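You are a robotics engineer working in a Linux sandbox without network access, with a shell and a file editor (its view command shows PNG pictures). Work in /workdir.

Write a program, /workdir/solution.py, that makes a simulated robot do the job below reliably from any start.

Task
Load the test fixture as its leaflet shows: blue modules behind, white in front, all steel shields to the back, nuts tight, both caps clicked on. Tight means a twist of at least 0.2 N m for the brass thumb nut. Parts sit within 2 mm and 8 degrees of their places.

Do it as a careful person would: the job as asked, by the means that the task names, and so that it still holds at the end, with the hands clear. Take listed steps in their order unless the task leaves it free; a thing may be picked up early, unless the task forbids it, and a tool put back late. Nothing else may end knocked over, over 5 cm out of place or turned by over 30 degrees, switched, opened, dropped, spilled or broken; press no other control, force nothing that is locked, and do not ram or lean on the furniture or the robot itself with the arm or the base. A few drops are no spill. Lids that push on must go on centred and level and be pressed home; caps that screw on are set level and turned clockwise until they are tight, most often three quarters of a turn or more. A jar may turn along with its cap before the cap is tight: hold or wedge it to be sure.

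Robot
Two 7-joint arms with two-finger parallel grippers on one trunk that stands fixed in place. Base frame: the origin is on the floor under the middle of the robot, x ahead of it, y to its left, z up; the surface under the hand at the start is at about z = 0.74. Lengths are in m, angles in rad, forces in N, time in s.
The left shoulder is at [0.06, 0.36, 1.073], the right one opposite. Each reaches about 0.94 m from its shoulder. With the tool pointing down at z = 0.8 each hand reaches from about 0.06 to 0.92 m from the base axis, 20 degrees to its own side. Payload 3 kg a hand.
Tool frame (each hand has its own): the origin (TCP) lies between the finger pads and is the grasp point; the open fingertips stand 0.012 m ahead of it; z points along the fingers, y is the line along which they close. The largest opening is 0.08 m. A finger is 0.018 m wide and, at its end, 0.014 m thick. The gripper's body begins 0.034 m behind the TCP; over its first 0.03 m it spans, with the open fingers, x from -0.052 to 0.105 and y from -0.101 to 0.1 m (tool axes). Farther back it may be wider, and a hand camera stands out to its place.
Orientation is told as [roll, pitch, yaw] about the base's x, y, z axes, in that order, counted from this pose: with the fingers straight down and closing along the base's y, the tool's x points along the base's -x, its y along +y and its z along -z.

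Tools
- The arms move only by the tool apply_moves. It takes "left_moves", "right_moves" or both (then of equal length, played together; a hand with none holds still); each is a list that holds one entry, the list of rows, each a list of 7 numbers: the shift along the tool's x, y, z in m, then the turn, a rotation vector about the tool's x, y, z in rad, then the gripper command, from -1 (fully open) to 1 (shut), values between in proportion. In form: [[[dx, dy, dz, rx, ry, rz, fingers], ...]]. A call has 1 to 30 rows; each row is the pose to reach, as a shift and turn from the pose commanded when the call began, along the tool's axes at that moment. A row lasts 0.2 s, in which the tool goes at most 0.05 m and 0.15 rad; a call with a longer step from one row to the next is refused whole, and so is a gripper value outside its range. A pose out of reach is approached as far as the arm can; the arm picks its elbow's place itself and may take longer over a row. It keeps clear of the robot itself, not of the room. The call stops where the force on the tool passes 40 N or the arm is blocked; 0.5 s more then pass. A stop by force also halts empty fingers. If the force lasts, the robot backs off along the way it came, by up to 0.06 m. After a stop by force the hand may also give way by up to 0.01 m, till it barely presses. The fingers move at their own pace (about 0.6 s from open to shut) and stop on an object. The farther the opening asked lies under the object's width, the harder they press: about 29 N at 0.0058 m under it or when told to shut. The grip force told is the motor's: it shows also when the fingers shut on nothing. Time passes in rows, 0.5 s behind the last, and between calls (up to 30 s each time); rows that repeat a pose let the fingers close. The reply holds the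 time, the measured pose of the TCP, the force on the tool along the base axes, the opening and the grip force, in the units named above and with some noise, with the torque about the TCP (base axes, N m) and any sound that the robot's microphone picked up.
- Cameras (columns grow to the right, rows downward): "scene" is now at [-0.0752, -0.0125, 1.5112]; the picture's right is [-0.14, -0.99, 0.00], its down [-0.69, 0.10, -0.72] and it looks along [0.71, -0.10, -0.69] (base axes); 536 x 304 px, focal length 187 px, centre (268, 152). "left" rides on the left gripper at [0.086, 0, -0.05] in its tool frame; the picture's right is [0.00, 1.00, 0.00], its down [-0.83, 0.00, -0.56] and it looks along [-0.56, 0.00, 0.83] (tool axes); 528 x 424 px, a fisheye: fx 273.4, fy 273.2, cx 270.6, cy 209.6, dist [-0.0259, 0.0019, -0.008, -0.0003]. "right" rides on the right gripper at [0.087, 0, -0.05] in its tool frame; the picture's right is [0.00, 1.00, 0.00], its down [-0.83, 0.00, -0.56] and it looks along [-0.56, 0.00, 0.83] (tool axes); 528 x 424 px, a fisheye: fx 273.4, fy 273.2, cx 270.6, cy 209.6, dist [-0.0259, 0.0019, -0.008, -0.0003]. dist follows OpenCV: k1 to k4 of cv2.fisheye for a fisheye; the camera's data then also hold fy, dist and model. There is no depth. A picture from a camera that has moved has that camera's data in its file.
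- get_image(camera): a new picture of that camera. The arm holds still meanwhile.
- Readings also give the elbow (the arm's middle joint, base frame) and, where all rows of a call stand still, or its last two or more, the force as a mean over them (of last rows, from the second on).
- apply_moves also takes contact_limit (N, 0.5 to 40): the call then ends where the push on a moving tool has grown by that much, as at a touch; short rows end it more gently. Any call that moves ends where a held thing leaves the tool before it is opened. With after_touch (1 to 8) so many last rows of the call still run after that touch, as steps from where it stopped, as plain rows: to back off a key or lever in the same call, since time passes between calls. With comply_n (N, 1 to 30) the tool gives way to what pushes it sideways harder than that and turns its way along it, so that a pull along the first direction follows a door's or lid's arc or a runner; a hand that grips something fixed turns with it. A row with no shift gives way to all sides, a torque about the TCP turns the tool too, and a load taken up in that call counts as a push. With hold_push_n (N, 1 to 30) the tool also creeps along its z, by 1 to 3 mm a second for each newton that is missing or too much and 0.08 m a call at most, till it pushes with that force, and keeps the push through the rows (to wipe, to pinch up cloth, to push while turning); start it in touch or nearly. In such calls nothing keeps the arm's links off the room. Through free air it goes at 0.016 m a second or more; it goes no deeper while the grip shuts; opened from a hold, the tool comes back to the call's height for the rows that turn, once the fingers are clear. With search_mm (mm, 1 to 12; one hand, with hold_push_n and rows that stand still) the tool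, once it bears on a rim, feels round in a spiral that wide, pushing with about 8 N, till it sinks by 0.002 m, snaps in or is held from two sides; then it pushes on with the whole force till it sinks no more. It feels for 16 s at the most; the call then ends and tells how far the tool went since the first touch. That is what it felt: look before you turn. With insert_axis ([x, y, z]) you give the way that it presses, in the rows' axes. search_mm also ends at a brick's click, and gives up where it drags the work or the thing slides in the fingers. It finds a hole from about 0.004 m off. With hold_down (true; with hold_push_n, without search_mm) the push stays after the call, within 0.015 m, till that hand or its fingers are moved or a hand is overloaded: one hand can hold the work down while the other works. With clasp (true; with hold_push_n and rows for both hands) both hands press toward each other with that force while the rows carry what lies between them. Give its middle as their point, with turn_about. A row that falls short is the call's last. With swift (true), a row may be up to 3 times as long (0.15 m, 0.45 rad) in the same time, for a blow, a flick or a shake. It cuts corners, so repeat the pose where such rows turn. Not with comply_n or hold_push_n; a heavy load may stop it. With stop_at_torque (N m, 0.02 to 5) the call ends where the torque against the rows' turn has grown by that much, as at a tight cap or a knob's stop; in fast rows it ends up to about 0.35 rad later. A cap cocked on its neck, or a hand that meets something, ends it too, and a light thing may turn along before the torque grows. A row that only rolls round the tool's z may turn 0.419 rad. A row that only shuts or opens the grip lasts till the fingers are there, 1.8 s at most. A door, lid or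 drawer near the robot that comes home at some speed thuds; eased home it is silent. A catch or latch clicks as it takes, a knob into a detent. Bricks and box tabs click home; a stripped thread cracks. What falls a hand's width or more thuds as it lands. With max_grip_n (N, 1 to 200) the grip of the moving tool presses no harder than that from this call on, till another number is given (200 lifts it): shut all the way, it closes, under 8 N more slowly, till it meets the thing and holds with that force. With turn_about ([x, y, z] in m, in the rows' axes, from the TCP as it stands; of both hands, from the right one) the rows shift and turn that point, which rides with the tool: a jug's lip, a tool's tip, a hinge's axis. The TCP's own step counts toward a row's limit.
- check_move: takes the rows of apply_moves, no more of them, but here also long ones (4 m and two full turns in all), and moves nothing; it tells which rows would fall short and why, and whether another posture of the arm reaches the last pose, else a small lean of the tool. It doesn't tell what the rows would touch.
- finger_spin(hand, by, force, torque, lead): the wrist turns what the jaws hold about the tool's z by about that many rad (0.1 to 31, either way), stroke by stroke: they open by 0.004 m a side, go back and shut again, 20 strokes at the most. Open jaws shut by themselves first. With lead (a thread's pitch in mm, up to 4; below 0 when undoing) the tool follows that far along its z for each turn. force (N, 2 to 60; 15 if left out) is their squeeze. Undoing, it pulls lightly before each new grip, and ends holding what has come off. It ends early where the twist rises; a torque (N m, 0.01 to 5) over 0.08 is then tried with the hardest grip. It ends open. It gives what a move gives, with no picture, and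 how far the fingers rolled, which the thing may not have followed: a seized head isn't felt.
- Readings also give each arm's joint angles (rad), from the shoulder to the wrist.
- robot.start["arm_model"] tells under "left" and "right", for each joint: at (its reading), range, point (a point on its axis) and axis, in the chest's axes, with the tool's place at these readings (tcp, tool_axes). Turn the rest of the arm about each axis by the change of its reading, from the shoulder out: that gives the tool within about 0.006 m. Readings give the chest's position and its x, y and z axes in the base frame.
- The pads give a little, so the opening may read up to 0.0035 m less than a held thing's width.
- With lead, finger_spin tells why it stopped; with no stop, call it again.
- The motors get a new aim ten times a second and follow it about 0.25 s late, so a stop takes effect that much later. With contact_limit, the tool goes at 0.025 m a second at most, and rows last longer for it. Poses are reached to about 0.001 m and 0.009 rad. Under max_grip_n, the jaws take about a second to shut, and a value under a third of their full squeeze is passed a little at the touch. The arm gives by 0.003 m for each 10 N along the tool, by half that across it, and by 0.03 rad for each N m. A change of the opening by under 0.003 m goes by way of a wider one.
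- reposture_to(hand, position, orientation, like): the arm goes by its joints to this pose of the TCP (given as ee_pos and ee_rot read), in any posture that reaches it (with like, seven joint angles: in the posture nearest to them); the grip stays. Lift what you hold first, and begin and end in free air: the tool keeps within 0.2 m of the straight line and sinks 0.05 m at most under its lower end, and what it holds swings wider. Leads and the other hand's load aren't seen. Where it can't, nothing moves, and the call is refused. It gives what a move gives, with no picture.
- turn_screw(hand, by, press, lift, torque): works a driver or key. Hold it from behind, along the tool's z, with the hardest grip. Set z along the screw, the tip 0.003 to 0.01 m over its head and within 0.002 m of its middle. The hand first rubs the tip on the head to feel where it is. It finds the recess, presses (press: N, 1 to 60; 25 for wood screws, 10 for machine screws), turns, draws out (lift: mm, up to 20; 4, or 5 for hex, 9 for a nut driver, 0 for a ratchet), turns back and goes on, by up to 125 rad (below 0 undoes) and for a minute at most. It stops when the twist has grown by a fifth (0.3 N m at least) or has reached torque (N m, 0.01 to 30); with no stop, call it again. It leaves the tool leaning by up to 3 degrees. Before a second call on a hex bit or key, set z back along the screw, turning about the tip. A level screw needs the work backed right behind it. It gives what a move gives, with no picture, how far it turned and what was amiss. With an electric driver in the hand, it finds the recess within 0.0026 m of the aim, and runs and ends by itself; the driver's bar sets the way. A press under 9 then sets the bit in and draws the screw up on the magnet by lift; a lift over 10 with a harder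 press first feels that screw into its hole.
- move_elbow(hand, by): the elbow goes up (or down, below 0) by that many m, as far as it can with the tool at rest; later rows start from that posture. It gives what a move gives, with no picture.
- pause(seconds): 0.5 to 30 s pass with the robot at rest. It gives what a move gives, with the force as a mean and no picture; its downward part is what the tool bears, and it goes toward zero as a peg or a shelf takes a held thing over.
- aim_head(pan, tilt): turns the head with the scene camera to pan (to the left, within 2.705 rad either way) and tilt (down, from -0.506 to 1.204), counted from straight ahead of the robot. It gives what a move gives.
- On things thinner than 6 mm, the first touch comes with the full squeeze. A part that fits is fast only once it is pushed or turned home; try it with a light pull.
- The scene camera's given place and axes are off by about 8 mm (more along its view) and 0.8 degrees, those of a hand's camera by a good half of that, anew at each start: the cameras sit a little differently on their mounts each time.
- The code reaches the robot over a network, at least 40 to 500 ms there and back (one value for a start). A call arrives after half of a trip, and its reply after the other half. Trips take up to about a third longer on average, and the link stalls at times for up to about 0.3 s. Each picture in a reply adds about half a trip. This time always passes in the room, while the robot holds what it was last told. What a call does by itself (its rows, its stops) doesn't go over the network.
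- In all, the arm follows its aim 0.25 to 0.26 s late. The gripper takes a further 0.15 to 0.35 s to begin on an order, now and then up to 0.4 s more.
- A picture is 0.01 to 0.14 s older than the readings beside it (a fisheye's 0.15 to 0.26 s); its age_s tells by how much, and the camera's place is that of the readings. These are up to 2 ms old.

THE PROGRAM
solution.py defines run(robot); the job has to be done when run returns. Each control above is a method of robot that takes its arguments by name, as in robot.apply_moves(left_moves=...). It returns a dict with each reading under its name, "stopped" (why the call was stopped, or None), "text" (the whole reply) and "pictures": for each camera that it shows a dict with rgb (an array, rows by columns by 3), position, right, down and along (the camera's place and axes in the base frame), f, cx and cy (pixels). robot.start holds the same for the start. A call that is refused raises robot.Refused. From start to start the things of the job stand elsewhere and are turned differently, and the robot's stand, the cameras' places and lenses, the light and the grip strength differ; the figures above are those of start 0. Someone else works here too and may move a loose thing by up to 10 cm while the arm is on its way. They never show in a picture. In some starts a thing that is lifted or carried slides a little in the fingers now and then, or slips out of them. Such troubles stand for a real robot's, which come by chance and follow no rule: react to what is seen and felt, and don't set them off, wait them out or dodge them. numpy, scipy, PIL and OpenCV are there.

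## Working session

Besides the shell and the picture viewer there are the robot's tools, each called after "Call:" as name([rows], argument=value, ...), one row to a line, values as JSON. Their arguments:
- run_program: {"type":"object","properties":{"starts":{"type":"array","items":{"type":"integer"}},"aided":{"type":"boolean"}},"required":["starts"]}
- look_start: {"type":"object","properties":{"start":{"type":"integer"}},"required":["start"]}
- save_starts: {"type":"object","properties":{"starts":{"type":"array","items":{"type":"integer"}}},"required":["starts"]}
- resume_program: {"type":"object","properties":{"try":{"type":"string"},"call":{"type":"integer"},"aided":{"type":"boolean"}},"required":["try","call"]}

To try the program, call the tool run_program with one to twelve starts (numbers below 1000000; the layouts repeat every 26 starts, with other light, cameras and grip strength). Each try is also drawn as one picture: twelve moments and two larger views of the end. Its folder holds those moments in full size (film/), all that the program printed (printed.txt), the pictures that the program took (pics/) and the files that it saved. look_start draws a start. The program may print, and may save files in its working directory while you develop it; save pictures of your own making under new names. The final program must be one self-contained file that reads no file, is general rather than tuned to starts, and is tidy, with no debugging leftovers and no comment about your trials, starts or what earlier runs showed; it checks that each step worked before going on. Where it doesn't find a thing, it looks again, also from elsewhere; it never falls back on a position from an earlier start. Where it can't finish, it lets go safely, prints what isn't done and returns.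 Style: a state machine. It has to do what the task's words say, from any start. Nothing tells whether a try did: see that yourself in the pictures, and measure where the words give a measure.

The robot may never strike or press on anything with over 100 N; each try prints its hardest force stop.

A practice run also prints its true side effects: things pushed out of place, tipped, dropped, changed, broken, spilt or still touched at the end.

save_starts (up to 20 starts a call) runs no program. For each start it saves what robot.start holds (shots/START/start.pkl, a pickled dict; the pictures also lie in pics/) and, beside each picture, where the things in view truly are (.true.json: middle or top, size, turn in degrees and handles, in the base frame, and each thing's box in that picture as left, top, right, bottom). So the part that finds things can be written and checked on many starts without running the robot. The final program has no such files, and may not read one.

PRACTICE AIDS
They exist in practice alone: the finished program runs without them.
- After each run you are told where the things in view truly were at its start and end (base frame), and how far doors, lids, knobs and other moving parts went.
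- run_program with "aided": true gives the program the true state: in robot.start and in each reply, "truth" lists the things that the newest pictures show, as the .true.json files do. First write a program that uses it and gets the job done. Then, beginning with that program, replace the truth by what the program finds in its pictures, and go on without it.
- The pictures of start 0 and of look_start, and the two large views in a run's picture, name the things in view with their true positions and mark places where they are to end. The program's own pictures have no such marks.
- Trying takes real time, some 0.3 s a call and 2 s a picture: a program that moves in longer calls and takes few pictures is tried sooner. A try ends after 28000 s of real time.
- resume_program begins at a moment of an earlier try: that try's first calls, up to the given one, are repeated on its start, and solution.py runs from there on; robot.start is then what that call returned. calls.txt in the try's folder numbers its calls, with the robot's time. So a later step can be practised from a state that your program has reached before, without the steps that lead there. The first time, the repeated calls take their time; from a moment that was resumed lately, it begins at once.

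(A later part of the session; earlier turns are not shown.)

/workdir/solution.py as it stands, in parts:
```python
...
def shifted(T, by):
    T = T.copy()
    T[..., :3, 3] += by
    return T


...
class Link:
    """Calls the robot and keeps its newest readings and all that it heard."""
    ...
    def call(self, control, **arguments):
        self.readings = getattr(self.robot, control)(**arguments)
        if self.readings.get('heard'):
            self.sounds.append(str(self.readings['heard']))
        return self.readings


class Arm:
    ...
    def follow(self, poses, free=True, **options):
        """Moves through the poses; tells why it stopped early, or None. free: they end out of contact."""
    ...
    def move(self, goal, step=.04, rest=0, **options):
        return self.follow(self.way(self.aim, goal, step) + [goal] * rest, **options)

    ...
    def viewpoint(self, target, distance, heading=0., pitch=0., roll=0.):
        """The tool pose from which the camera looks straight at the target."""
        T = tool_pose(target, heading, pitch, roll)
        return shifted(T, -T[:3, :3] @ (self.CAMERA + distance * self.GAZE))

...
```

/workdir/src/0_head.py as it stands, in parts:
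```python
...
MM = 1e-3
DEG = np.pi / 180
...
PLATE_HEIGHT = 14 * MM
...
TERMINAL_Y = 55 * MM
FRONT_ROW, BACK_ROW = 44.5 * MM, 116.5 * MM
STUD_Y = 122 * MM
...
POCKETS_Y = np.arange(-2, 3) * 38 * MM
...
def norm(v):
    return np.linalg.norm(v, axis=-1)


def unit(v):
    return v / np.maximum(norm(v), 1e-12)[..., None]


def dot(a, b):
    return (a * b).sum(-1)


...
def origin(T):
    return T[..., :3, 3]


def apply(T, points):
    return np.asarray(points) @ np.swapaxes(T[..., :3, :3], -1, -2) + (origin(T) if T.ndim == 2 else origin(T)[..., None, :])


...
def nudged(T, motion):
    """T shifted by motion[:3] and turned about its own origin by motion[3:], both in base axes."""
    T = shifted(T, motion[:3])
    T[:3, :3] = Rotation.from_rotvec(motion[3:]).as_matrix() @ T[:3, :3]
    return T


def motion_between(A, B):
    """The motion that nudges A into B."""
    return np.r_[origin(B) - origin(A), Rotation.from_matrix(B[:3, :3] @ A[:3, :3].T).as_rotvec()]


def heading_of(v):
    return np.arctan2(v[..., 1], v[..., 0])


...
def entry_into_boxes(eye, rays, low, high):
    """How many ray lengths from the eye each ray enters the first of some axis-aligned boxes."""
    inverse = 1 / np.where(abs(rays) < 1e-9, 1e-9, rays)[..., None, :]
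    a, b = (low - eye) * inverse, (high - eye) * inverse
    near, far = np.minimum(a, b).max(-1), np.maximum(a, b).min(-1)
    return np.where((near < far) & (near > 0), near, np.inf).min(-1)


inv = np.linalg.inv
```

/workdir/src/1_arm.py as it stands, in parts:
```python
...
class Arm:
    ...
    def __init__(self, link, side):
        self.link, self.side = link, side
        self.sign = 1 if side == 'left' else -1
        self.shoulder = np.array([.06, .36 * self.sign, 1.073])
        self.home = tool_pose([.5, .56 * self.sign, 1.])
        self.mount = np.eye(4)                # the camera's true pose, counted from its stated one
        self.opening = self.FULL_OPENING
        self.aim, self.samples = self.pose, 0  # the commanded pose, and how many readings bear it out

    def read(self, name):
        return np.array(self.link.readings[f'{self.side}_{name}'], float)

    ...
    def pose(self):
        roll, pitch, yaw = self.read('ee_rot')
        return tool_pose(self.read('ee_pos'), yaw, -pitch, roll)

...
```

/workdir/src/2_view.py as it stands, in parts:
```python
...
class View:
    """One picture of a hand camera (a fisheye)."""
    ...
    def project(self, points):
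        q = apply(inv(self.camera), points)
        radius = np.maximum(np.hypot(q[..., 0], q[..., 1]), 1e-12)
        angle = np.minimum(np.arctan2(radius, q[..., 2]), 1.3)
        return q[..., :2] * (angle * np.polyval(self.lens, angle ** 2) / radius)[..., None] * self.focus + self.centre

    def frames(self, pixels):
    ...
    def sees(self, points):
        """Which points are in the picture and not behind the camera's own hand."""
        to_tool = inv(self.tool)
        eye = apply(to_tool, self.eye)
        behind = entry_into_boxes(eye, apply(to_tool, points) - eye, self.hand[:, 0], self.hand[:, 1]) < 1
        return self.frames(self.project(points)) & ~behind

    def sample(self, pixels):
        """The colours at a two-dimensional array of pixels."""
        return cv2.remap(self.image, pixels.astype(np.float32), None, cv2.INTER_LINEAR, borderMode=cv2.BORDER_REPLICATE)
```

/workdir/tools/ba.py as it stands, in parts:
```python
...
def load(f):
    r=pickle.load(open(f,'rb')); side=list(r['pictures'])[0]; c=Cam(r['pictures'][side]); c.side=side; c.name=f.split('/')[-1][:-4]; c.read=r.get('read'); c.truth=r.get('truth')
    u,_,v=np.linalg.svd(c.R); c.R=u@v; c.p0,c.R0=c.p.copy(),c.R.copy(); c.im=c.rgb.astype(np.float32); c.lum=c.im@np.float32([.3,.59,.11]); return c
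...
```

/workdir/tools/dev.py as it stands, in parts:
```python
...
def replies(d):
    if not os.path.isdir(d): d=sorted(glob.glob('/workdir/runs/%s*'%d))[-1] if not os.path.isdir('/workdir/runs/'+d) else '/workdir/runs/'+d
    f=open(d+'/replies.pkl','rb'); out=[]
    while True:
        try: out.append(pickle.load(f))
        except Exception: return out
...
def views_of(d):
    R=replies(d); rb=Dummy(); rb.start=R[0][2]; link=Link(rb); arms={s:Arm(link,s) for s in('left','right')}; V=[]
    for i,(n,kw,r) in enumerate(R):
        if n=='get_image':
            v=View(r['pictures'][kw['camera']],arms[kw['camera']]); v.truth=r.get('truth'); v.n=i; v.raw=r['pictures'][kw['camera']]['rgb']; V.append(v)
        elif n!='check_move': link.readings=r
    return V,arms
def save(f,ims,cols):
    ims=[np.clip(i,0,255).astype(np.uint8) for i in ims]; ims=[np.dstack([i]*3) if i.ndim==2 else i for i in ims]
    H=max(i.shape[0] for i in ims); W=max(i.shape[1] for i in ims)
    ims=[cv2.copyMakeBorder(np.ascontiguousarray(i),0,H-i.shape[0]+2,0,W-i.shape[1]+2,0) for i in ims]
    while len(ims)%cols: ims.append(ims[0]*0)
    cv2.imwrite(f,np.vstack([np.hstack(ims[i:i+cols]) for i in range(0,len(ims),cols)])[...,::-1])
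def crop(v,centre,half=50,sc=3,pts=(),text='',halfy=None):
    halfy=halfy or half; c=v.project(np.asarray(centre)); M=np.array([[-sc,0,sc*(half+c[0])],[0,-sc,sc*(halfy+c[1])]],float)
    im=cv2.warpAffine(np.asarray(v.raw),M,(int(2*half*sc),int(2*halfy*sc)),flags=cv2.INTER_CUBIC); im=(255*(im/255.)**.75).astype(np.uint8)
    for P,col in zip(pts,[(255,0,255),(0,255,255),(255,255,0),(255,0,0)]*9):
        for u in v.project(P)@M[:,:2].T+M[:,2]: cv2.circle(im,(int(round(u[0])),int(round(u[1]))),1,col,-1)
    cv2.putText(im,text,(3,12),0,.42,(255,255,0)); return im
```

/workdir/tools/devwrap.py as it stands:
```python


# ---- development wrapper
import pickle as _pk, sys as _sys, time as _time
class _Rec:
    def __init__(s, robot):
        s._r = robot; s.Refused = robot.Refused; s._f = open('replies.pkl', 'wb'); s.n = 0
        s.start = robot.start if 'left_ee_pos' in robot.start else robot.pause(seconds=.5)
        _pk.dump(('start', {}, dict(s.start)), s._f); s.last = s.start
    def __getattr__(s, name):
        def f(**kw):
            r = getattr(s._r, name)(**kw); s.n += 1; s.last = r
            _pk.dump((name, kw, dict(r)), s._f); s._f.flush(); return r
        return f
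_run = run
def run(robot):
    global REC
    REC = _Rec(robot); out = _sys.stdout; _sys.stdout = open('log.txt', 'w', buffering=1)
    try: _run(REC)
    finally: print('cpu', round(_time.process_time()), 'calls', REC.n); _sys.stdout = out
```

View /workdir/view/a.png

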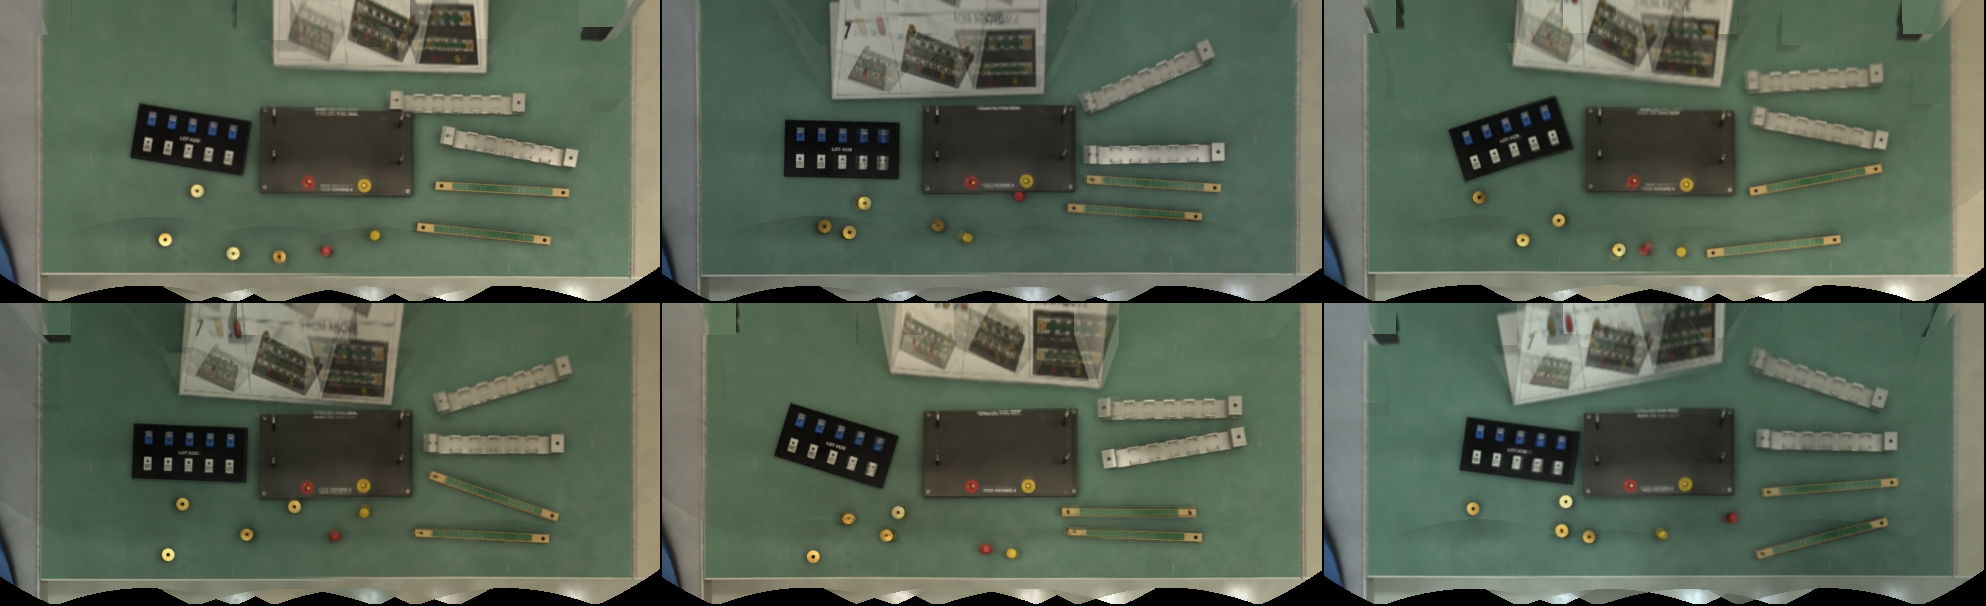

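```bash
cd /workdir; python3 - <<'E'
s=open('src/1_arm.py').read()
s=s.replace("""        self.opening = self.FULL_OPENING
""","""        self.balance = np.ones(3)             # colour gains that even out the camera's cast
        self.opening = self.FULL_OPENING
""")
open('src/1_arm.py','w').write(s)
E
cat >> src/2_view.py <<'E'
    def likeness(self, colour, points):
        """From 0 to 1, how much a two-dimensional array of points has the named colour."""
        return likeness(colour, self.sample(self.project(points)) * self.arm.balance)


TABLE_COLOUR = np.array([88., 116., 94.])


def likeness(colour, rgb):
    def above(value, limit, margin):
        return np.clip(.5 + (value - limit) / (2 * margin), 0, 1)

    r, g, b = np.moveaxis(np.log(rgb + 6), -1, 0)
    warm, cold, light = r - g, b - g, rgb.mean(-1)
    if colour == 'table':
        return above(-warm, .13, .04) * above(warm, -.5, .06) * above(-abs(cold + .18), -.2, .05) * above(light, 38, 8)
    if colour == 'green':
        return above(-warm, .42, .12) * above(-cold, .15, .1)
    if colour == 'red':
        return above(warm, .65, .15)
    if colour == 'yellow':
        return above(-cold, .75, .3) * above(-abs(warm - .15), -.22, .06)
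    if colour == 'brass':
        return np.maximum(above(-cold, .33, .1) * above(-abs(warm - .22), -.3, .06), above(light, 215, 15) * above(r - b, .15, .05))
    if colour == 'blue':
        return above(b - r, .4, .15) * above(cold, .15, .1)
    if colour == 'pale':
        return above(warm, -.12, .04) * above(b - r, -.4, .08) * above(r - b, -.25, .08) * above(light, 68, 18)
    if colour == 'dark':
        return above(-light, -85, 25) * above(warm, -.16, .05) * above(b - r, -.6, .1) * above(r - b, -.4, .1)
    raise ValueError(colour)

E
cat > src/3_shape.py <<'E'

# ------------------------------------------------------------------------------------------- shapes

def rectangle(x0, x1, y0, y1):
    return np.array([(x0, y0), (x1, y0), (x1, y1), (x0, y1)], float)


def circle(radius, x=0., y=0.):
    angles = np.linspace(0, 2 * np.pi, 28 if radius > 7 else 12, endpoint=False)
    return np.stack([x + radius * np.cos(angles), y + radius * np.sin(angles)], 1)


class Shape:
    """What a thing looks like: points along its edges, coloured spots and boxes that block the view. Built in mm."""

    def __init__(self, spacing):
        self.spacing = spacing
        self.edges = np.zeros((0, 4, 3))       # point, tangent and the normals of the two faces that meet there
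        self.sharp = np.zeros(0, bool)         # other edges show only against the background
        self.boxes = np.zeros((0, 2, 3))
        self.spots = {}                        # colour: points and their normals

    def edge(self, a, b, first, second, sharp=True):
        count = int(norm(b - a) / self.spacing) + 1
        new = [((a + (b - a) * (i + .5) / count) * MM, unit(b - a), first, second) for i in range(count)]
        self.edges, self.sharp = np.concatenate([self.edges, new]), np.r_[self.sharp, [sharp] * count]

    def spot(self, colour, points, normal=Z):
        new = [(np.array(point) * MM, normal) for point in points]
        self.spots[colour] = np.concatenate([self.spots.get(colour, np.zeros((0, 2, 3))), new])
        return self

    def mark(self, outline, z, normal=Z):
        corners = np.c_[outline, np.full(len(outline), z)]
        for a, b in zip(corners, np.roll(corners, -1, 0)):
            self.edge(a, b, normal, normal)
        return self

    def prism(self, outline, z0, z1, colour=None, ends=(True, True)):
        corners, rise, square = np.c_[outline, np.full(len(outline), z0)], (z1 - z0) * Z, len(outline) == 4
        following = np.roll(corners, -1, 0)
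        normals = unit(np.cross(following - corners, Z))
        for a, b, normal, before in zip(corners, following, normals, np.roll(normals, 1, 0)):
            if ends[0]:
                self.edge(a, b, normal, -Z)
            if ends[1]:
                self.edge(a + rise, b + rise, normal, Z)
            self.edge(a, a + rise, normal, before, square)
            if colour:
                count = int(norm(b - a) / self.spacing / 3) + 1
                self.spot(colour, [a + (b - a) * (i + .5) / count + rise * t for i in range(count) for t in (.25, .75)], normal)
        middle, half = corners.mean(0), np.ptp(corners, axis=0) * (.5 if square else .37)
        self.boxes = np.concatenate([self.boxes, [[(middle - half) * MM, (middle + half + rise) * MM]]])
        return self

    def hides(self, T, eye, points):
        to_shape = inv(T)
        eye = apply(to_shape, eye)
        margin = .4 * MM
        return entry_into_boxes(eye, apply(to_shape, points) - eye, self.boxes[:, 0] + margin, self.boxes[:, 1] - margin) < 1


def fixture_shape(with_plate):
    shape = Shape(5)
    for side in (-1, 1):
        shape.mark(circle(13, 0, side * TERMINAL_Y / MM), 0)
        shape.prism(circle(4, 0, side * TERMINAL_Y / MM), 0, 10, ends=(False, False))
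        for row in (FRONT_ROW, BACK_ROW):
            shape.prism(circle(3, row / MM, side * STUD_Y / MM), 2, 36, ends=(False, False))
        for x in (-10, 140):
            shape.mark(circle(3.8, x, side * 140), .5)
    if with_plate:
        shape.spacing = 12
        shape.prism(rectangle(-20, 150, -150, 150), -PLATE_HEIGHT / MM, 0)
    return shape


def module_shape(colour):
    shape = Shape(2).prism(rectangle(-13, 13, -7.2, 7.2), 0, 8, colour)
    shape.mark(circle(2.6, -5), 8.3).mark(rectangle(2, 12, -5, 5), 8.6)
    shape.spot(colour, [(x, y, 8) for x in (-10.5, -6, -1.5) for y in (-5, 5)] + [(-10.5, 0, 8)])
    return shape.spot(colour, [(x, y, 0) for x in (-10, -5, 0, 5, 10) for y in (-4, 0, 4)], -Z)


def nut_shape():
    shape = Shape(2.5).prism(circle(12.6), 5, 15, 'brass').prism(circle(6), 0, 5, 'brass')
    shape.mark(circle(3.8), 15).mark(circle(3.8), 0, -Z)
    return shape.spot('brass', [(*p, 15) for p in circle(9)]).spot('brass', [(*p, 5) for p in circle(10)], -Z)


def cap_shape(colour):
    shape = Shape(2.5).prism(circle(8.8), 0, 22, colour).mark(circle(5), 0, -Z)
    return shape.spot(colour, [(*p, 22) for p in circle(6)]).spot(colour, [(*p, 0) for p in circle(6.9)], -Z)


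def nest_shape():
    shape = Shape(7).prism(rectangle(-17, 17, -110, 110), 0, 8)
    shape.spacing = 3.5
    for side in (-1, 1):
        y = side * STUD_Y / MM
        shape.prism(rectangle(-17, 17, y - 12, y + 12), 0, 17).mark(circle(3.75, 0, y), 17).mark(circle(3.75, 0, y), 0, -Z)
        shape.spot('pale', [(*p, 17) for p in rectangle(-11, 11, y - 8, y + 8)])
        for y in POCKETS_Y / MM:
            shape.prism(rectangle(side * 15.4 - 1.4, side * 15.4 + 1.4, y - 10.8, y + 10.8), 8, 11.5, ends=(False, True))
    for z, normal in ((8, Z), (0, -Z)):
        shape.spot('pale', [(x, y, z) for x in (-9, 9) for y in range(-95, 96, 19)], normal)
    for side in (-1, 1):
        shape.spot('pale', [(17 * side, y, 4) for y in range(-120, 121, 30)], side * X)
    return shape


def contact_shape():
    shape = Shape(6).prism(rectangle(-8, 8, -134, 134), 0, 10, 'brass').mark(rectangle(-6.5, 6.5, -100, 100), 11)
    for side in (-1, 1):
        shape.mark(circle(3.5, 0, side * STUD_Y / MM), 10).mark(circle(3.5, 0, side * STUD_Y / MM), 0, -Z)
        shape.spot('brass', [(x, side * y, 10) for x in (-4, 4) for y in (105, 113, 130)])
    shape.spot('green', [(0, y, 11) for y in range(-95, 96, 5)])
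    return shape.spot('brass', [(0, y, 0) for y in range(-95, 96, 19)], -Z)


# ------------------------------------------------------------------------------------------- fitting shapes to pictures

class Edges:
    """The visible edges of a shape in one view, with the picture's contrast on lines across them."""
    STEP = .5

    def __init__(self, shape, T, view, span, blockers=()):
        self.view = view
        sight = apply(inv(T), view.eye) - shape.edges[:, 0]
        first, second = dot(sight, shape.edges[:, 2]) > 0, dot(sight, shape.edges[:, 3]) > 0
        edges = shape.edges[(first ^ second) | (first & shape.sharp)]
        edges = edges[in_sight(apply(T, edges[:, 0]), view, [(shape, T), *blockers])]
        self.points, self.count = edges[:, 0], len(edges)
        if not self.count:
            return
        points = apply(T, self.points)
        self.pixels = view.project(points)
        slopes = (view.project(points[:, None] + 1e-4 * np.eye(3)) - self.pixels[:, None]) / 1e-4
        along = unit(np.einsum('nij,ni->nj', slopes, edges[:, 1] @ T[:3, :3].T))
        self.across = along[:, ::-1] * [1, -1]
        pull = np.einsum('nij,nj->ni', slopes, self.across)
        self.jacobian = np.c_[pull, np.cross(points - origin(T), pull)]     # pixels for each unit of motion
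        offsets = np.arange(-span - 1, span + 1.1, self.STEP)
        strip = view.sample(self.pixels[:, None] + self.across[:, None] * offsets[:, None])
        slope = norm(strip[:, 2:] - strip[:, :-2]) / (.06 * strip[:, 1:-1].mean(-1) + 4)
        before, here, after = slope[:, :-2], slope[:, 1:-1], slope[:, 2:]
        self.strength = np.where((here > before) & (here >= after), here ** 2 / (1 + here ** 2), 0)
        between = (before - after) / np.minimum(before - 2 * here + after, -1e-6) / 2
        self.offsets = offsets[2:-2] + self.STEP * np.clip(between, -.5, .5)

    def nearest(self, tolerance):
        """For each point, how many pixels off its best match in the picture lies, and how good that is."""
        merit = self.strength * np.exp(-.5 * (self.offsets / tolerance) ** 2)
        rows, best = np.arange(self.count), merit.argmax(1)
        return self.offsets[rows, best], merit[rows, best]


def in_sight(points, view, blockers):
    seen, eye = view.sees(points), view.eye
    for shape, T in blockers:
        seen &= ~shape.hides(T, eye, points)
    return seen


def edges_in(views, shape, T, span, blockers):
    return [edges for edges in (Edges(shape, T, view, span, blockers) for view in views) if edges.count]


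def freedom(x=0., y=0., z=0., tilt=0., yaw=0.):
    """The motions that a fit may make, one column each, from typical sizes in mm and degrees."""
    sizes = np.array([x * MM, y * MM, z * MM, tilt * DEG, tilt * DEG, yaw * DEG])
    return np.diag(sizes)[:, sizes > 0]


def fit(shape, T, views, motions, blockers=(), span=12):
    """Moves a shape onto the edges in the pictures: a random search, then least squares."""
    found = edges_in(views, shape, T, span, blockers)
    if not found:
        return T
    strength = np.concatenate([edges.strength for edges in found])
    jacobian = np.concatenate([edges.jacobian for edges in found]) @ motions
    random, best = np.random.default_rng(0), np.zeros(motions.shape[1])
    for spread, tolerance in ((1, 2), (.4, 1.3), (.15, .9)):
        bell = -.5 * (np.arange(-8, 9) * Edges.STEP / tolerance) ** 2
        merit = np.exp(ndimage.grey_dilation(np.log(strength + 1e-3), structure=bell[None]))
        merit[:, [0, -1]] = 0
        trials = best + spread * np.r_[[0 * best], random.normal(size=(120 * len(best), len(best)))]
        columns = np.clip((trials @ jacobian.T + span) / Edges.STEP + .5, 0, merit.shape[1] - 1).astype(int)
        best = trials[(merit[np.arange(len(merit)), columns].mean(1) - .004 * dot(trials, trials)).argmax()]
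    T = nudged(T, motions @ best)
    for tolerance in (1.6, 1.1, .8):
        found = edges_in(views, shape, T, 4, blockers)
        if not found:
            break
        offsets, merit = np.concatenate([edges.nearest(tolerance) for edges in found], 1)
        jacobian = np.concatenate([edges.jacobian for edges in found]) @ motions
        weighted = jacobian.T * merit
        step = np.linalg.solve(weighted @ jacobian + np.eye(len(best)), weighted @ offsets - best)
        T, best = nudged(T, motions @ step), best + step
    return T


def edge_support(shape, T, views, blockers=()):
    found = edges_in(views, shape, T, 3, blockers)
    return sum(edges.nearest(1.)[1].sum() for edges in found) / (sum(edges.count for edges in found) + 8)


def colour_support(shape, T, views, blockers=()):
    total, count = 0., 1.
    for view, (colour, spots) in itertools.product(views, shape.spots.items()):
        points = apply(T, spots[:, 0])
        weights = np.clip(dot(unit(view.eye - points), spots[:, 1] @ T[:3, :3].T) - .15, 0, 1)
        weights *= in_sight(points, view, [(shape, T), *blockers])
        total, count = total + weights @ view.likeness(colour, points[None])[0], count + weights.sum()
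    return total / count


def calibrate(fixture, views, arms):
    """Fits the fixture's pose and the cameras' mounts to pictures of the fixture from many sides."""
    whole, marks = fixture_shape(True), fixture_shape(False)
    typical = np.r_[50, 50, 2, 100, np.tile([5, 5, 5, 10, 10, 10], len(arms))] * 1e-3

    def adopt(values):
        values = values * typical
        for arm, mount in zip(arms, values[4:].reshape(-1, 6)):
            arm.mount = pose(mount[:3], mount[3:])
        return nudged(fixture, np.r_[values[:3], 0, 0, values[3]])

    def residuals(values):
        T = adopt(values)
        return np.concatenate([dot(e.view.project(apply(T, e.points)) - e.pixels, e.across) for e in found]) - offsets

    values = np.zeros(len(typical))
    adopt(values)
    seen = [fit(whole, fixture, [view], freedom(7, 7, 3, 0, 1), span=36) for view in views]
    seen = [fit(whole, T, [view], freedom(2, 2, 2, .5, .5)) for T, view in zip(seen, views)]
    for tolerance in (2, 2, 1.2, .8):
        found = [edges for T, view in zip(seen, views) for edges in edges_in([view], marks, T, 5, ())]
        offsets, merit = np.concatenate([edges.nearest(tolerance) for edges in found], 1)
        for scale in (8, 3, 1, .5):
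            error = residuals(values)
            jacobian = np.stack([(residuals(values + d) - error) / .01 for d in .01 * np.eye(len(values))], 1)
            weighted = jacobian.T * merit / (1 + (error / scale / tolerance) ** 2)
            values = values - np.linalg.solve(weighted @ jacobian + np.eye(len(values)), weighted @ error + values)
        seen = [adopt(values)] * len(views)
    return seen[0], min(edge_support(marks, seen[0], [view for view in views if view.arm is arm]) for arm in arms)

E
cat > tools/t1.py <<'E'
exec(open('tools/dev.py').read())
RUNS=['021_start0','022_start7','022_start16','022_start22','022_start5','022_start10']
def cal(d):
    V,A=views_of(d); F,q=calibrate(pose([.736,-.046,.754],[0,0,.01]),V[2:11]+V[13:],[A['left'],A['right']]); return V,A,F,q
if __name__=='__main__':
  for d in RUNS:
    t=time.time(); V,A,F,q=cal(d)
    print(d,origin(F)*1e3,round(heading_of(F[:3,0])*1e3,1),round(q,2),*[motion_between(np.eye(4),a.mount)*1e3 for a in A.values()],round(time.time()-t,1))
    o=[]
    for x,y in itertools.product((-10,140),(-140,140)):
        o.append(origin(inv(F)@fit(Shape(5).mark(circle(3.8),0),F@pose(np.array([x,y,.5])*MM),V,freedom(1,1,1)))*1e3)
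    for x,y in itertools.product((44.5,116.5),(-122,122)):
        o.append(origin(inv(F)@fit(Shape(2).prism(circle(3),0,34,ends=(0,0)),F@pose(np.array([x,y,2])*MM),V,freedom(1,1)))[:2]*1e3)
    print('   ',*[a.round(1) for a in o])
E
python3 tools/t1.py
```

```text
021_start0 [732.72 -50.64 754.33] -2.5 0.67 [-2.18 -0.18 -4.19 -0.38  1.99  1.91] [ 2.29  7.02 -0.52  3.26  2.24 -2.15] 0.8Traceback (most recent call last):
  File "/workdir/tools/t1.py", line 11, in <module>
    o.append(origin(inv(F)@fit(Shape(5).mark(circle(3.8),0),F@pose(np.array([x,y,.5])*MM),V,freedom(1,1,1)))*1e3)
                           ~~~^^^^^^^^^^^^^^^^^^^^^^^^^^^^^^^^^^^^^^^^^^^^^^^^^^^^^^^^^^^^^^^^^^^^^^^^^^^^^
  File "/workdir/src/3_shape.py", line 177, in fit
    found = edges_in(views, shape, T, span, blockers)
  File "/workdir/src/3_shape.py", line 166, in edges_in
    return [edges for edges in (Edges(shape, T, view, span, blockers) for view in views) if edges.count]
                               ^^^^^^^^^^^^^^^^^^^^^^^^^^^^^^^^^^^^^^^^^^^^^^^^^^^^^^^^^
  File "/workdir/src/3_shape.py", line 166, in <genexpr>
    return [edges for edges in (Edges(shape, T, view, span, blockers) for view in views) if edges.count]
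                                ~~~~~^^^^^^^^^^^^^^^^^^^^^^^^^^^^^^^^
  File "/workdir/src/3_shape.py", line 132, in __init__
    edges = edges[in_sight(apply(T, edges[:, 0]), view, [(shape, T), *blockers])]
                  ~~~~~~~~^^^^^^^^^^^^^^^^^^^^^^^^^^^^^^^^^^^^^^^^^^^^^^^^^^^^^^
  File "/workdir/src/3_shape.py", line 161, in in_sight
    seen &= ~shape.hides(T, eye, points)
             ~~~~~~~~~~~^^^^^^^^^^^^^^^^
  File "/workdir/src/3_shape.py", line 60, in hides
    return entry_into_boxes(eye, apply(to_shape, points) - eye, self.boxes[:, 0] + margin, self.boxes[:, 1] - margin) < 1
           ~~~~~~~~~~~~~~~~^^^^^^^^^^^^^^^^^^^^^^^^^^^^^^^^^^^^^^^^^^^^^^^^^^^^^^^^^^^^^^^^^^^^^^^^^^^^^^^^^^^^^^^^^^
  File "/workdir/src/0_head.py", line 107, in entry_into_boxes
    return np.where((near < far) & (near > 0), near, np.inf).min(-1)
           ~~~~~~~~~~~~~~~~~~~~~~~~~~~~~~~~~~~~~~~~~~~~~~~~~~~~~^^^^
    return umr_minimum(a, axis, None, out, keepdims, initial, where)
ValueError: zero-size array to reduction operation minimum which has no identity
```

```bash
cd /workdir; sed -i 's/near, np.inf).min(-1)/near, np.inf).min(-1, initial=np.inf)/' src/0_head.py; python3 tools/t1.py 2>&1 | tail -14
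```

```text
021_start0 [732.72 -50.64 754.33] -2.5 0.67 [-2.18 -0.18 -4.19 -0.38  1.99  1.91] [ 2.29  7.02 -0.52  3.26  2.24 -2.15] 0.8
    [  -9.7 -140.1    0.4] [ -9.9 139.7   0.7] [ 140.3 -140.1    0.4] [139.9 139.9   0.7] [  44.4 -122.2] [ 44.2 122. ] [ 116.5 -122.2] [116.1 121.8]
022_start7 [732.38 -50.9  753.8 ] 0.2 0.72 [ 0.92 -0.73  3.67  4.69 -3.04 -0.19] [ 2.07 -3.33 -0.25  2.9   3.11 -4.71] 0.8
    [ -10.  -139.6    0.8] [ -9.8 139.8   0.8] [ 139.8 -140.5    0.2] [139.7 140.    0.4] [  44.3 -121.9] [ 44.3 122.1] [ 116.2 -121.9] [116.4 122.1]
022_start16 [733.1  -50.19 753.11] -2.2 0.65 [ 2.8  -1.22 -6.59 -1.93 -2.6   7.13] [-0.16  4.22 -1.34 -1.7  -5.09  3.54] 0.8
    [  -9.8 -139.6    1.2] [-10.1 139.8   0.5] [ 139.6 -139.7   -0. ] [139.8 139.5   0.5] [  44.4 -122.2] [ 44.3 122. ] [ 116.5 -122.1] [116.1 121.9]
022_start22 [732.29 -50.73 753.93] -1.3 0.7 [-2.72  3.94 -2.71 -6.25  0.31 -0.94] [ 1.35 -3.26 -0.15 -6.67  1.42 -3.59] 0.8
    [  -9.9 -139.9    0.7] [ -9.9 139.8   0.8] [ 140.  -140.5    0. ] [139.4 140.    0.8] [  44.3 -122.1] [ 44.2 122. ] [ 116.2 -122.1] [116.2 121.9]
022_start5 [733.26 -50.51 753.36] -2.0 0.71 [ 2.03  1.5   0.09  0.05 -0.63  0.33] [ 3.58 -3.7   6.08 -3.71  6.92 13.51] 0.7
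    [ -10.  -139.9    1. ] [ -9.6 140.    0.8] [ 139.8 -140.3    0.8] [140.  139.7   0.7] [  44.2 -121.9] [ 44.1 122.1] [ 116.3 -122. ] [116.3 122.1]
022_start10 [732.11 -50.46 753.34] 0.2 0.64 [-4.14  2.88 -9.09  0.07  5.46 -3.22] [-1.38 -3.49 -1.25  1.29 -3.5  -9.41] 0.8
    [ -10.1 -140.     0.5] [-10.  139.8   0.5] [ 139.9 -140.1    0. ] [139.6 140.    0.3] [  44.4 -122. ] [ 44.2 122.1] [ 116.3 -122.1] [116.3 122.1]
```

```bash
cd /workdir; sed -i 's/44.5 \* MM, 116.5 \* MM/44.2 * MM, 116.2 * MM/' src/0_head.py; python3 - <<'E'
import re
s=open('src/1_arm.py').read()
s=s.replace("""        self.balance =""","""        self.lens_error = np.zeros(4)         # in its focal length, its centre and its distortion
        self.balance =""")
open('src/1_arm.py','w').write(s)
s=open('src/2_view.py').read()
s=s.replace("""        return q[..., :2] * (angle * np.polyval(self.lens, angle ** 2) / radius)[..., None] * self.focus + self.centre
""","""        error = self.arm.lens_error
        bent = angle * (np.polyval(self.lens, angle ** 2) + error[0] + error[3] * angle ** 2)
        return (q[..., :2] * (bent / radius)[..., None] + error[1:3]) * self.focus + self.centre
""")
open('src/2_view.py','w').write(s)
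s=open('src/3_shape.py').read()
s=s.replace("np.tile([5, 5, 5, 10, 10, 10], len(arms))","np.tile([5, 5, 5, 10, 10, 10, *LENS], len(arms))").replace("""values[4:].reshape(-1, 6)):
            arm.mount = pose(mount[:3], mount[3:])""","""values[4:].reshape(-1, 10)):
            arm.mount, arm.lens_error = pose(mount[:3], mount[3:6]), mount[6:]""")
open('src/3_shape.py','w').write(s)
E
cat > tools/t2.py <<'E'
__name__='x'; exec(open('tools/t1.py').read())
for LENS in ([1e-3]*4,[10,1e-3,1e-3,1e-3],[10,10,10,10]):
  print(LENS)
  for d in RUNS:
    V,A,F,q=cal(d); le=[a.lens_error*1e3 for a in A.values()]; o=[]
    for a in A.values():
        G,_=calibrate(F,[v for v in V[2:11]+V[13:] if v.arm is a],[a]); o.append(origin(G)*1e3-[732.7,-50.6,754])
    print(d[4:],origin(F)*1e3,round(heading_of(F[:3,0])*1e3,1),round(q,3),*[l.round(1) for l in le],*o)
E
python3 tools/t2.py
```

```text
[0.001, 0.001, 0.001, 0.001]
start0 [732.8  -50.62 754.37] -2.6 0.673 [ 0. -0.  0.  0.] [-0.  0.  0. -0.] [ 0.53 -0.24 -0.01] [-0.09  0.05  0.47]
start7 [732.46 -50.91 753.87] -0.1 0.725 [ 0. -0. -0.  0.] [-0.  0.  0. -0.] [-0.14 -0.44  0.04] [-0.33 -0.1  -0.57]
start16 [733.19 -50.18 753.22] -2.6 0.651 [-0.  0.  0. -0.] [ 0.  0. -0. -0.] [ 0.41  0.64 -0.75] [ 0.55  0.2  -0.59]
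start22 [732.37 -50.74 754.01] -1.4 0.7 [ 0. -0.  0.  0.] [-0.  0. -0. -0.] [-0.38 -0.41 -0.11] [-0.22  0.41 -0.26]
start5 [733.34 -50.52 753.47] -1.6 0.727 [ 0.  0.  0. -0.] [ 0.  0. -0.  0.] [ 0.53  0.35 -0.41] [ 0.77 -0.4  -0.23]
start10 [732.21 -50.45 753.39] 0.5 0.648 [-0. -0. -0. -0.] [-0.  0. -0. -0.] [-0.64 -0.34 -0.68] [-0.27  0.66 -0.93]
[10, 0.001, 0.001, 0.001]
start0 [732.8  -50.63 754.36] -2.9 0.672 [ 0.7 -0.   0.   0. ] [-1.9  0.   0.  -0. ] [ 0.53 -0.26  0.02] [-0.08  0.05  0.47]
start7 [732.45 -50.89 753.88] -0.9 0.727 [ 1.3 -0.  -0.  -0. ] [-3.9  0.   0.  -0. ] [-0.14 -0.43  0.03] [-0.34 -0.08 -0.5 ]
start16 [733.19 -50.21 753.34] -2.0 0.651 [-4.2  0.  -0.  -0. ] [-1.1  0.  -0.  -0. ] [ 0.39  0.63 -0.58] [ 0.55  0.22 -0.55]
start22 [732.37 -50.71 754.04] -1.7 0.703 [ 0.4 -0.   0.  -0. ] [-1.5  0.  -0.   0. ] [-0.38 -0.42 -0.1 ] [-0.22  0.4  -0.22]
start5 [733.34 -50.52 753.46] -1.5 0.726 [-0.5  0.   0.  -0. ] [-0.2  0.  -0.  -0. ] [ 0.53  0.35 -0.37] [ 0.77 -0.39 -0.2 ]
start10 [732.21 -50.45 753.47] 0.5 0.649 [-1.8 -0.  -0.   0. ] [-1.9  0.  -0.  -0. ] [-0.64 -0.37 -0.62] [-0.27  0.67 -0.89]
[10, 10, 10, 10]
start0 [732.8  -50.62 754.42] -2.8 0.675 [-1.2 -6.2  1.9  2. ] [-1.1  3.7  0.9 -0.7] [ 0.51 -0.26  0.12] [-0.09  0.06  0.49]
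start7 [732.47 -50.9  753.84] -0.5 0.729 [ 1.5 -0.9 -1.4 -0.6] [-1.3  2.8 -0.6 -4.2] [-0.14 -0.43  0.05] [-0.31 -0.09 -0.57]
start16 [733.21 -50.22 753.08] -1.9 0.656 [-1.1  2.8 -5.1 -4.6] [ 0.4  2.8 -5.4 -5. ] [ 0.44  0.6  -0.87] [ 0.59  0.17 -0.63]
start22 [732.37 -50.71 754.08] -1.5 0.706 [ 0.6 -1.5  1.  -0.2] [-1.2  2.9 -0.6 -0.5] [-0.39 -0.42 -0.05] [-0.21  0.39 -0.17]
start5 [733.34 -50.52 753.51] -2.4 0.728 [ 3.5  0.9  1.1 -5.1] [ 0.1  3.5  0.2 -0.8] [ 0.52  0.34 -0.41] [ 0.78 -0.4  -0.12]
start10 [732.23 -50.42 753.44] 0.6 0.654 [-1.4 -5.6 -3.8 -0.8] [-2.2  6.2 -3.4 -1.1] [-0.62 -0.38 -0.68] [-0.25  0.6  -0.79]
```

```bash
cd /workdir; python3 - <<'E'
__name__='x'; exec(open('tools/t1.py').read()); LENS=[1e-3]*4
for d in RUNS:
    V,A,F,q=cal(d); R=replies(d)
    Vr=V[:11]; rel=[inv(v.tool)@v.stated for v in Vr]; m=np.array([motion_between(rel[0],r) for r in rel])*1e3
    p=R[V[3].n][2]
    print(d,m.std(0),p['pictures']['right']['age_s'],[k for k in p],round(R[V[3].n+1][2]['time_s']-R[V[3].n-1][2]['time_s']-.2*len(R[V[3].n+1][1]['right_moves'][0]),2))
    print('    ',*[(origin(fit(fixture_shape(False),F,[v],freedom(1,1,1)))-origin(F)).round(4)*1e3 for v in V[4:11]])
E
```

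```text
021_start0 [0.32 0.36 0.18 0.57 0.89 0.64] 0.229 ['stopped', 'text', 'taken', 'truth', 'pictures'] 0.8
     [-0.4  0.2  0.1] [-0.3  0.1  0. ] [ 0.   0.1 -0.2] [-0.2  0.1  0. ] [-0.2  0.3 -0.1] [-0.1  0.  -0.3] [-0.2  0.1  0.1]
022_start7 [0.33 0.32 0.12 0.97 1.5  0.83] 0.249 ['stopped', 'text', 'taken', 'truth', 'pictures'] 0.7
     [-0.6  0.1 -0.6] [-0.2 -0.   0. ] [ 0.2  0.2 -0.2] [-0.  -0.1  0.1] [-0.1  0.6  0.4] [-0.1  0.   0.3] [-0.   0.5 -0.1]
022_start16 [0.31 0.25 0.24 0.92 1.1  0.8 ] 0.227 ['stopped', 'text', 'taken', 'truth', 'pictures'] 0.7
     [-0.3  0.1 -0.9] [ 0.3 -0.   0.5] [-0.1 -0.4  0.2] [-0.2 -0.5  0.9] [ 0.2 -0.2  0.4] [ 0.3 -0.4  0.2] [ 0.  -0.5  0.3]
022_start22 [0.48 0.2  0.24 1.12 0.84 0.69] 0.245 ['stopped', 'text', 'taken', 'truth', 'pictures'] 1.5
     [-0.3  0.3  0. ] [ 0.   0.7 -0.3] [ 0.1  0.2 -0.3] [ 0.3 -0.1  0.4] [ 0.1  0.5 -0. ] [0.1 0.5 0.2] [0.1 0.6 0.4]
022_start5 [0.33 0.29 0.21 1.7  1.27 0.66] 0.244 ['stopped', 'text', 'taken', 'truth', 'pictures'] 0.9
     [ 0.3 -0.8  0.5] [0.1 0.1 0.7] [ 0.2 -0.1  0. ] [ 0.1 -0.2 -0.4] [-0.3 -0.4 -0.5] [ 0.2 -0.8  0.2] [-0.1 -0.1  0.1]
022_start10 [0.53 0.48 0.25 0.84 1.13 0.95] 0.234 ['stopped', 'text', 'taken', 'truth', 'pictures'] 0.9
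     [-0.2  0.3 -0.8] [0.2 0.5 0.2] [0.2 0.2 0.2] [ 0.9 -0.   0.5] [0.1 0.7 0.4] [0.3 0.4 0.3] [0.1 0.4 0.1]
```

```bash
cd /workdir; cat src/[012]*.py > solution.py; cat >> solution.py <<'E'
def run(robot):
    np.set_printoptions(precision=1,suppress=True,linewidth=200)
    link = Link(robot); a = Arm(link, 'right'); c = np.array([.745, -.0505, .754])
    for d, h, p, r in ((.17, 0, 22, 0), (.15, 45, 0, 0), (.16, -45, 25, 0), (.16, -100, 15, 0)):
        T = a.viewpoint(c, d, -h * DEG, p * DEG); a.move(T); o = [motion_between(T, a.pose) * 1e3]
        for k in range(4):
            link.call('pause', seconds=.5); o.append(motion_between(T, a.pose) * 1e3)
        print('pause', *[x[:3] for x in o], o[0][3:], o[-1][3:])
    for d, h, p, r in ((.17, 0, 22, 0), (.15, 45, 0, 0), (.16, -45, 25, 0), (.16, -100, 15, 0), (.17, 0, 22, 0)):
        T = a.viewpoint(c, d, -h * DEG, p * DEG); a.move(T, rest=4); o = [motion_between(T, a.pose) * 1e3]
        for k in range(3):
            link.call('pause', seconds=.5); o.append(motion_between(T, a.pose) * 1e3)
        print('rest4', *[x[:3] for x in o], o[0][3:], o[-1][3:])
    for ax in (X, Y, Z):
        o = []
        for k in range(10):
            a.follow([shifted(T, ax * k * .0003)] * 4, free=False); o.append(motion_between(T, a.pose)[:3] * 1e3)
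        print(*o)
E
cat tools/devwrap.py >> solution.py
```

```text
(no output)
```

Call:
resume_program(try="022_start10", call=2)

```text
start 10: the program ran to its end; ended at 136 s after 72 calls; force stops 0; side effects: none; picture: runs/023_start10/film.png
truly, at the start (base frame, m): nest bar middle [0.936, -0.371, 0.749], turned -107.0 degrees; contact bar middle [0.728, -0.395, 0.746], turned -85.0 degrees; blue sensor module middle [0.844, 0.306, 0.748], turned -98.0 degrees; blue sensor module middle [0.839, 0.266, 0.748], turned -98.0 degrees; blue sensor module middle [0.833, 0.225, 0.748], turned -98.0 degrees; blue sensor module middle [0.828, 0.184, 0.748], turned -98.0 degrees; blue sensor module middle [0.822, 0.144, 0.748], turned -98.0 degrees; nest bar middle [0.819, -0.388, 0.749], turned -91.0 degrees; contact bar middle [0.626, -0.378, 0.746], turned -75.0 degrees; white sensor module middle [0.793, 0.313, 0.748], turned 82.0 degrees; white sensor module middle [0.787, 0.273, 0.748], turned 82.0 degrees; white sensor module middle [0.782, 0.232, 0.748], turned 82.0 degrees; white sensor module middle [0.776, 0.191, 0.748], turned 82.0 degrees; white sensor module middle [0.771, 0.151, 0.748], turned 82.0 degrees; brass thumb nut middle [0.688, 0.319, 0.747], turned -96.0 degrees; brass thumb nut middle [0.644, 0.142, 0.747], turned -84.0 degrees
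truly, at the end (base frame, m): nest bar middle [0.936, -0.371, 0.749], turned -107.0 degrees; contact bar middle [0.728, -0.395, 0.746], turned -85.0 degrees; blue sensor module middle [0.844, 0.306, 0.748], turned -98.0 degrees; blue sensor module middle [0.839, 0.266, 0.748], turned -98.0 degrees; blue sensor module middle [0.833, 0.225, 0.748], turned -98.0 degrees; blue sensor module middle [0.828, 0.184, 0.748], turned -98.0 degrees; blue sensor module middle [0.822, 0.144, 0.748], turned -98.0 degrees; nest bar middle [0.819, -0.388, 0.749], turned -91.0 degrees; contact bar middle [0.626, -0.378, 0.746], turned -75.0 degrees; white sensor module middle [0.793, 0.313, 0.748], turned 82.0 degrees; white sensor module middle [0.787, 0.273, 0.748], turned 82.0 degrees; white sensor module middle [0.782, 0.232, 0.748], turned 82.0 degrees; white sensor module middle [0.776, 0.191, 0.748], turned 82.0 degrees; white sensor module middle [0.771, 0.151, 0.748], turned 82.0 degrees; brass thumb nut middle [0.688, 0.319, 0.747], turned -96.0 degrees; brass thumb nut middle [0.644, 0.142, 0.747], turned -84.0 degrees
```

```bash
cd /workdir; d=runs/$(ls runs | tail -1); cat $d/log.txt
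```

```text
pause [-0.9 -0.6  1.1] [-0.9 -0.6  1. ] [-0.9 -0.6  1. ] [-0.9 -0.6  1.1] [-0.9 -0.6  1.1] [-1.9  4.  -0.7] [-1.9  4.  -0.7]
pause [-0.9  1.  -0.3] [-0.8  1.  -0.3] [-0.8  1.  -0.3] [-0.8  1.  -0.3] [-0.8  1.  -0.3] [-1.4  1.4 -2.6] [0.  0.  0.4]
pause [-0.4  0.7 -0.4] [-0.3  0.5  0. ] [-0.3  0.5  0. ] [-0.3  0.5  0. ] [-0.3  0.5 -0.1] [ 3.9 -1.3  7.5] [ 4.5 -0.7  4.9]
pause [-1.1  0.1 -0.4] [-0.8 -0.2  0.1] [-0.8 -0.2  0. ] [-0.8 -0.2  0. ] [-0.8 -0.2  0. ] [1.7 3.2 0.5] [ 1.8  2.3 -0.8]
rest4 [ 0.7  0.1 -0.3] [ 0.6  0.1 -0.3] [ 0.7  0.1 -0.3] [ 0.6  0.1 -0.3] [ 1.9 -0.   3.7] [ 1.9 -0.   3.7]
rest4 [-0.2 -0.3 -0.1] [-0.2 -0.3  0. ] [-0.2 -0.3  0. ] [-0.2 -0.3  0. ] [-2.8 -0.   2.4] [-2.8 -0.   2.4]
rest4 [-0.1  0.4  0.3] [-0.1  0.4  0.4] [-0.1  0.4  0.3] [-0.1  0.4  0.3] [-0.2  0.2 -3.4] [-0.2  0.2 -3.4]
rest4 [-0.4  0.1  0.1] [-0.4  0.1  0.2] [-0.4  0.1  0.2] [-0.4  0.1  0.2] [ 0.5 -1.9  4.2] [ 0.5 -1.9  4.2]
rest4 [-0.2  0.6  0.4] [-0.2  0.6  0.4] [-0.2  0.6  0.4] [-0.2  0.6  0.4] [3.7 1.  1.5] [3.7 1.  1.5]
[-0.3 -0.2 -0.4] [ 0.3  0.  -0.1] [ 0.3 -0.1 -0.2] [ 0.3 -0.1 -0.2] [ 1.3 -0.2 -0.5] [ 1.3 -0.2 -0.5] [ 1.3 -0.2 -0.5] [ 1.8 -0.1 -0.3] [ 1.8 -0.1 -0.3] [ 2.8 -0.2 -0.3]
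[-0.1 -0.1 -0.4] [-0.2 -0.1 -0.4] [-0.2 -0.1 -0.4] [-0.2 -0.1 -0.4] [-0.1  1.  -0.2] [-0.1  1.  -0.2] [-0.3  1.9 -0.3] [-0.2  1.9 -0.3] [-0.2  1.8 -0.2] [-0.2  1.8 -0.3]
[-0.1 -0.1 -0.2] [-0.1 -0.1 -0.3] [-0.1 -0.1 -0.3] [-0.2 -0.3  0.7] [-0.2 -0.3  0.7] [-0.1  0.   1.8] [-0.1  0.   1.9] [-0.1  0.   1.9] [-0.1  0.   1.9] [0.  0.  2.7]
cpu 1 calls 72
```

```bash
cd /workdir; python3 - <<'E'
s=open('src/1_arm.py').read()
s=s.replace("""        self.lens_error = np.zeros(4)         # in its focal length, its centre and its distortion
""","")
open('src/1_arm.py','w').write(s)
s=open('src/2_view.py').read()
s=s.replace("""        error = self.arm.lens_error
        bent = angle * (np.polyval(self.lens, angle ** 2) + error[0] + error[3] * angle ** 2)
        return (q[..., :2] * (bent / radius)[..., None] + error[1:3]) * self.focus + self.centre
""","""        return q[..., :2] * (angle * np.polyval(self.lens, angle ** 2) / radius)[..., None] * self.focus + self.centre
""")
open('src/2_view.py','w').write(s)
s=open('src/3_shape.py').read()
s=s.replace(", *LENS]","]").replace("""values[4:].reshape(-1, 10)):
            arm.mount, arm.lens_error = pose(mount[:3], mount[3:6]), mount[6:]""","""values[4:].reshape(-1, 6)):
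            arm.mount = pose(mount[:3], mount[3:])""")
open('src/3_shape.py','w').write(s)
E
cat > tools/t3.py <<'E'
__name__='x'; exec(open('tools/t1.py').read())
V,A,F,q=cal('021_start0'); C={}
for f in glob.glob('runs/004_start0/*.pkl')+glob.glob('runs/005_start0/*.pkl'):
    r=pickle.load(open(f,'rb')); side=list(r['pictures'])[0]
    if side=='scene': continue
    v=View(r['pictures'][side],A[side]); v.raw=r['pictures'][side]['rgb']; ref=[u for u in V if u.arm is A[side]][0]; v.tool=v.stated@inv(ref.stated)@ref.tool; C[f[5:8]+os.path.basename(f)[:-4]]=v
F,q=calibrate(F,[v for k,v in C.items() if k[:3]=='005' and k[3] in 'lr' and k[4].isdigit()],list(A.values())); print(origin(F)*1e3,heading_of(F[:3,0]),q)
ALL=V+list(C.values())
def best(p,n=4): return sorted([v for v in ALL if v.sees(np.array(p)+.012*np.r_[np.eye(3),-np.eye(3)]).all()],key=lambda v:norm(v.eye-p))[:n]
ims=[]
for name,sh,p,yaw,at in [('blue',module_shape('blue'),[.847,.235,.744],-9,0),('white',module_shape('pale'),[.796,.244,.744],171,0),('nut',nut_shape(),[.618,.29,.74],0,0),('cap',cap_shape('yellow'),[.629,-.13,.74],0,0),('nest',nest_shape(),[.81,-.393,.74],-10,.1),('con',contact_shape(),[.728,-.381,.74],-3,.11)]:
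    T=pose(p,yaw*DEG*Z); c=apply(T,[0,at,.007]); vs=best(c,5); T=fit(sh,T,vs+V[:2],freedom(3,3,0,0,1),span=20); print(name,origin(T)*1e3,origin(fit(sh,T,vs,freedom(1,1,1,0,1)))*1e3,round(edge_support(sh,T,vs),2),round(colour_support(sh,T,vs),2))
    for v in vs:
        e=Edges(sh,T,v,3); h=(6.5 if not at else 10)/norm(v.eye-c); ims.append(crop(v,c,h,150/h,[apply(T,e.points)],halfy=h*.75))
save('view/a.png',ims,5)
E
python3 tools/t3.py
```

```text
[732.74 -50.49 753.36] -0.00019146536718803707 0.702886425817678
blue [845.99 233.79 744.  ] [845.88 233.82 744.18] 0.59 0.96
white [795.04 242.34 744.  ] [795.04 242.35 744.24] 0.57 0.88
nut [616.94 289.5  740.  ] [617.68 289.72 738.36] 0.48 0.97
cap [ 632.17 -124.99  740.  ] [ 632.05 -124.71  740.54] 0.65 0.92
nest [ 808.98 -393.26  740.  ] [ 809.75 -393.08  738.96] 0.57 0.85
con [ 727.25 -381.2   740.  ] [ 727.42 -380.57  738.38] 0.63 0.59
```

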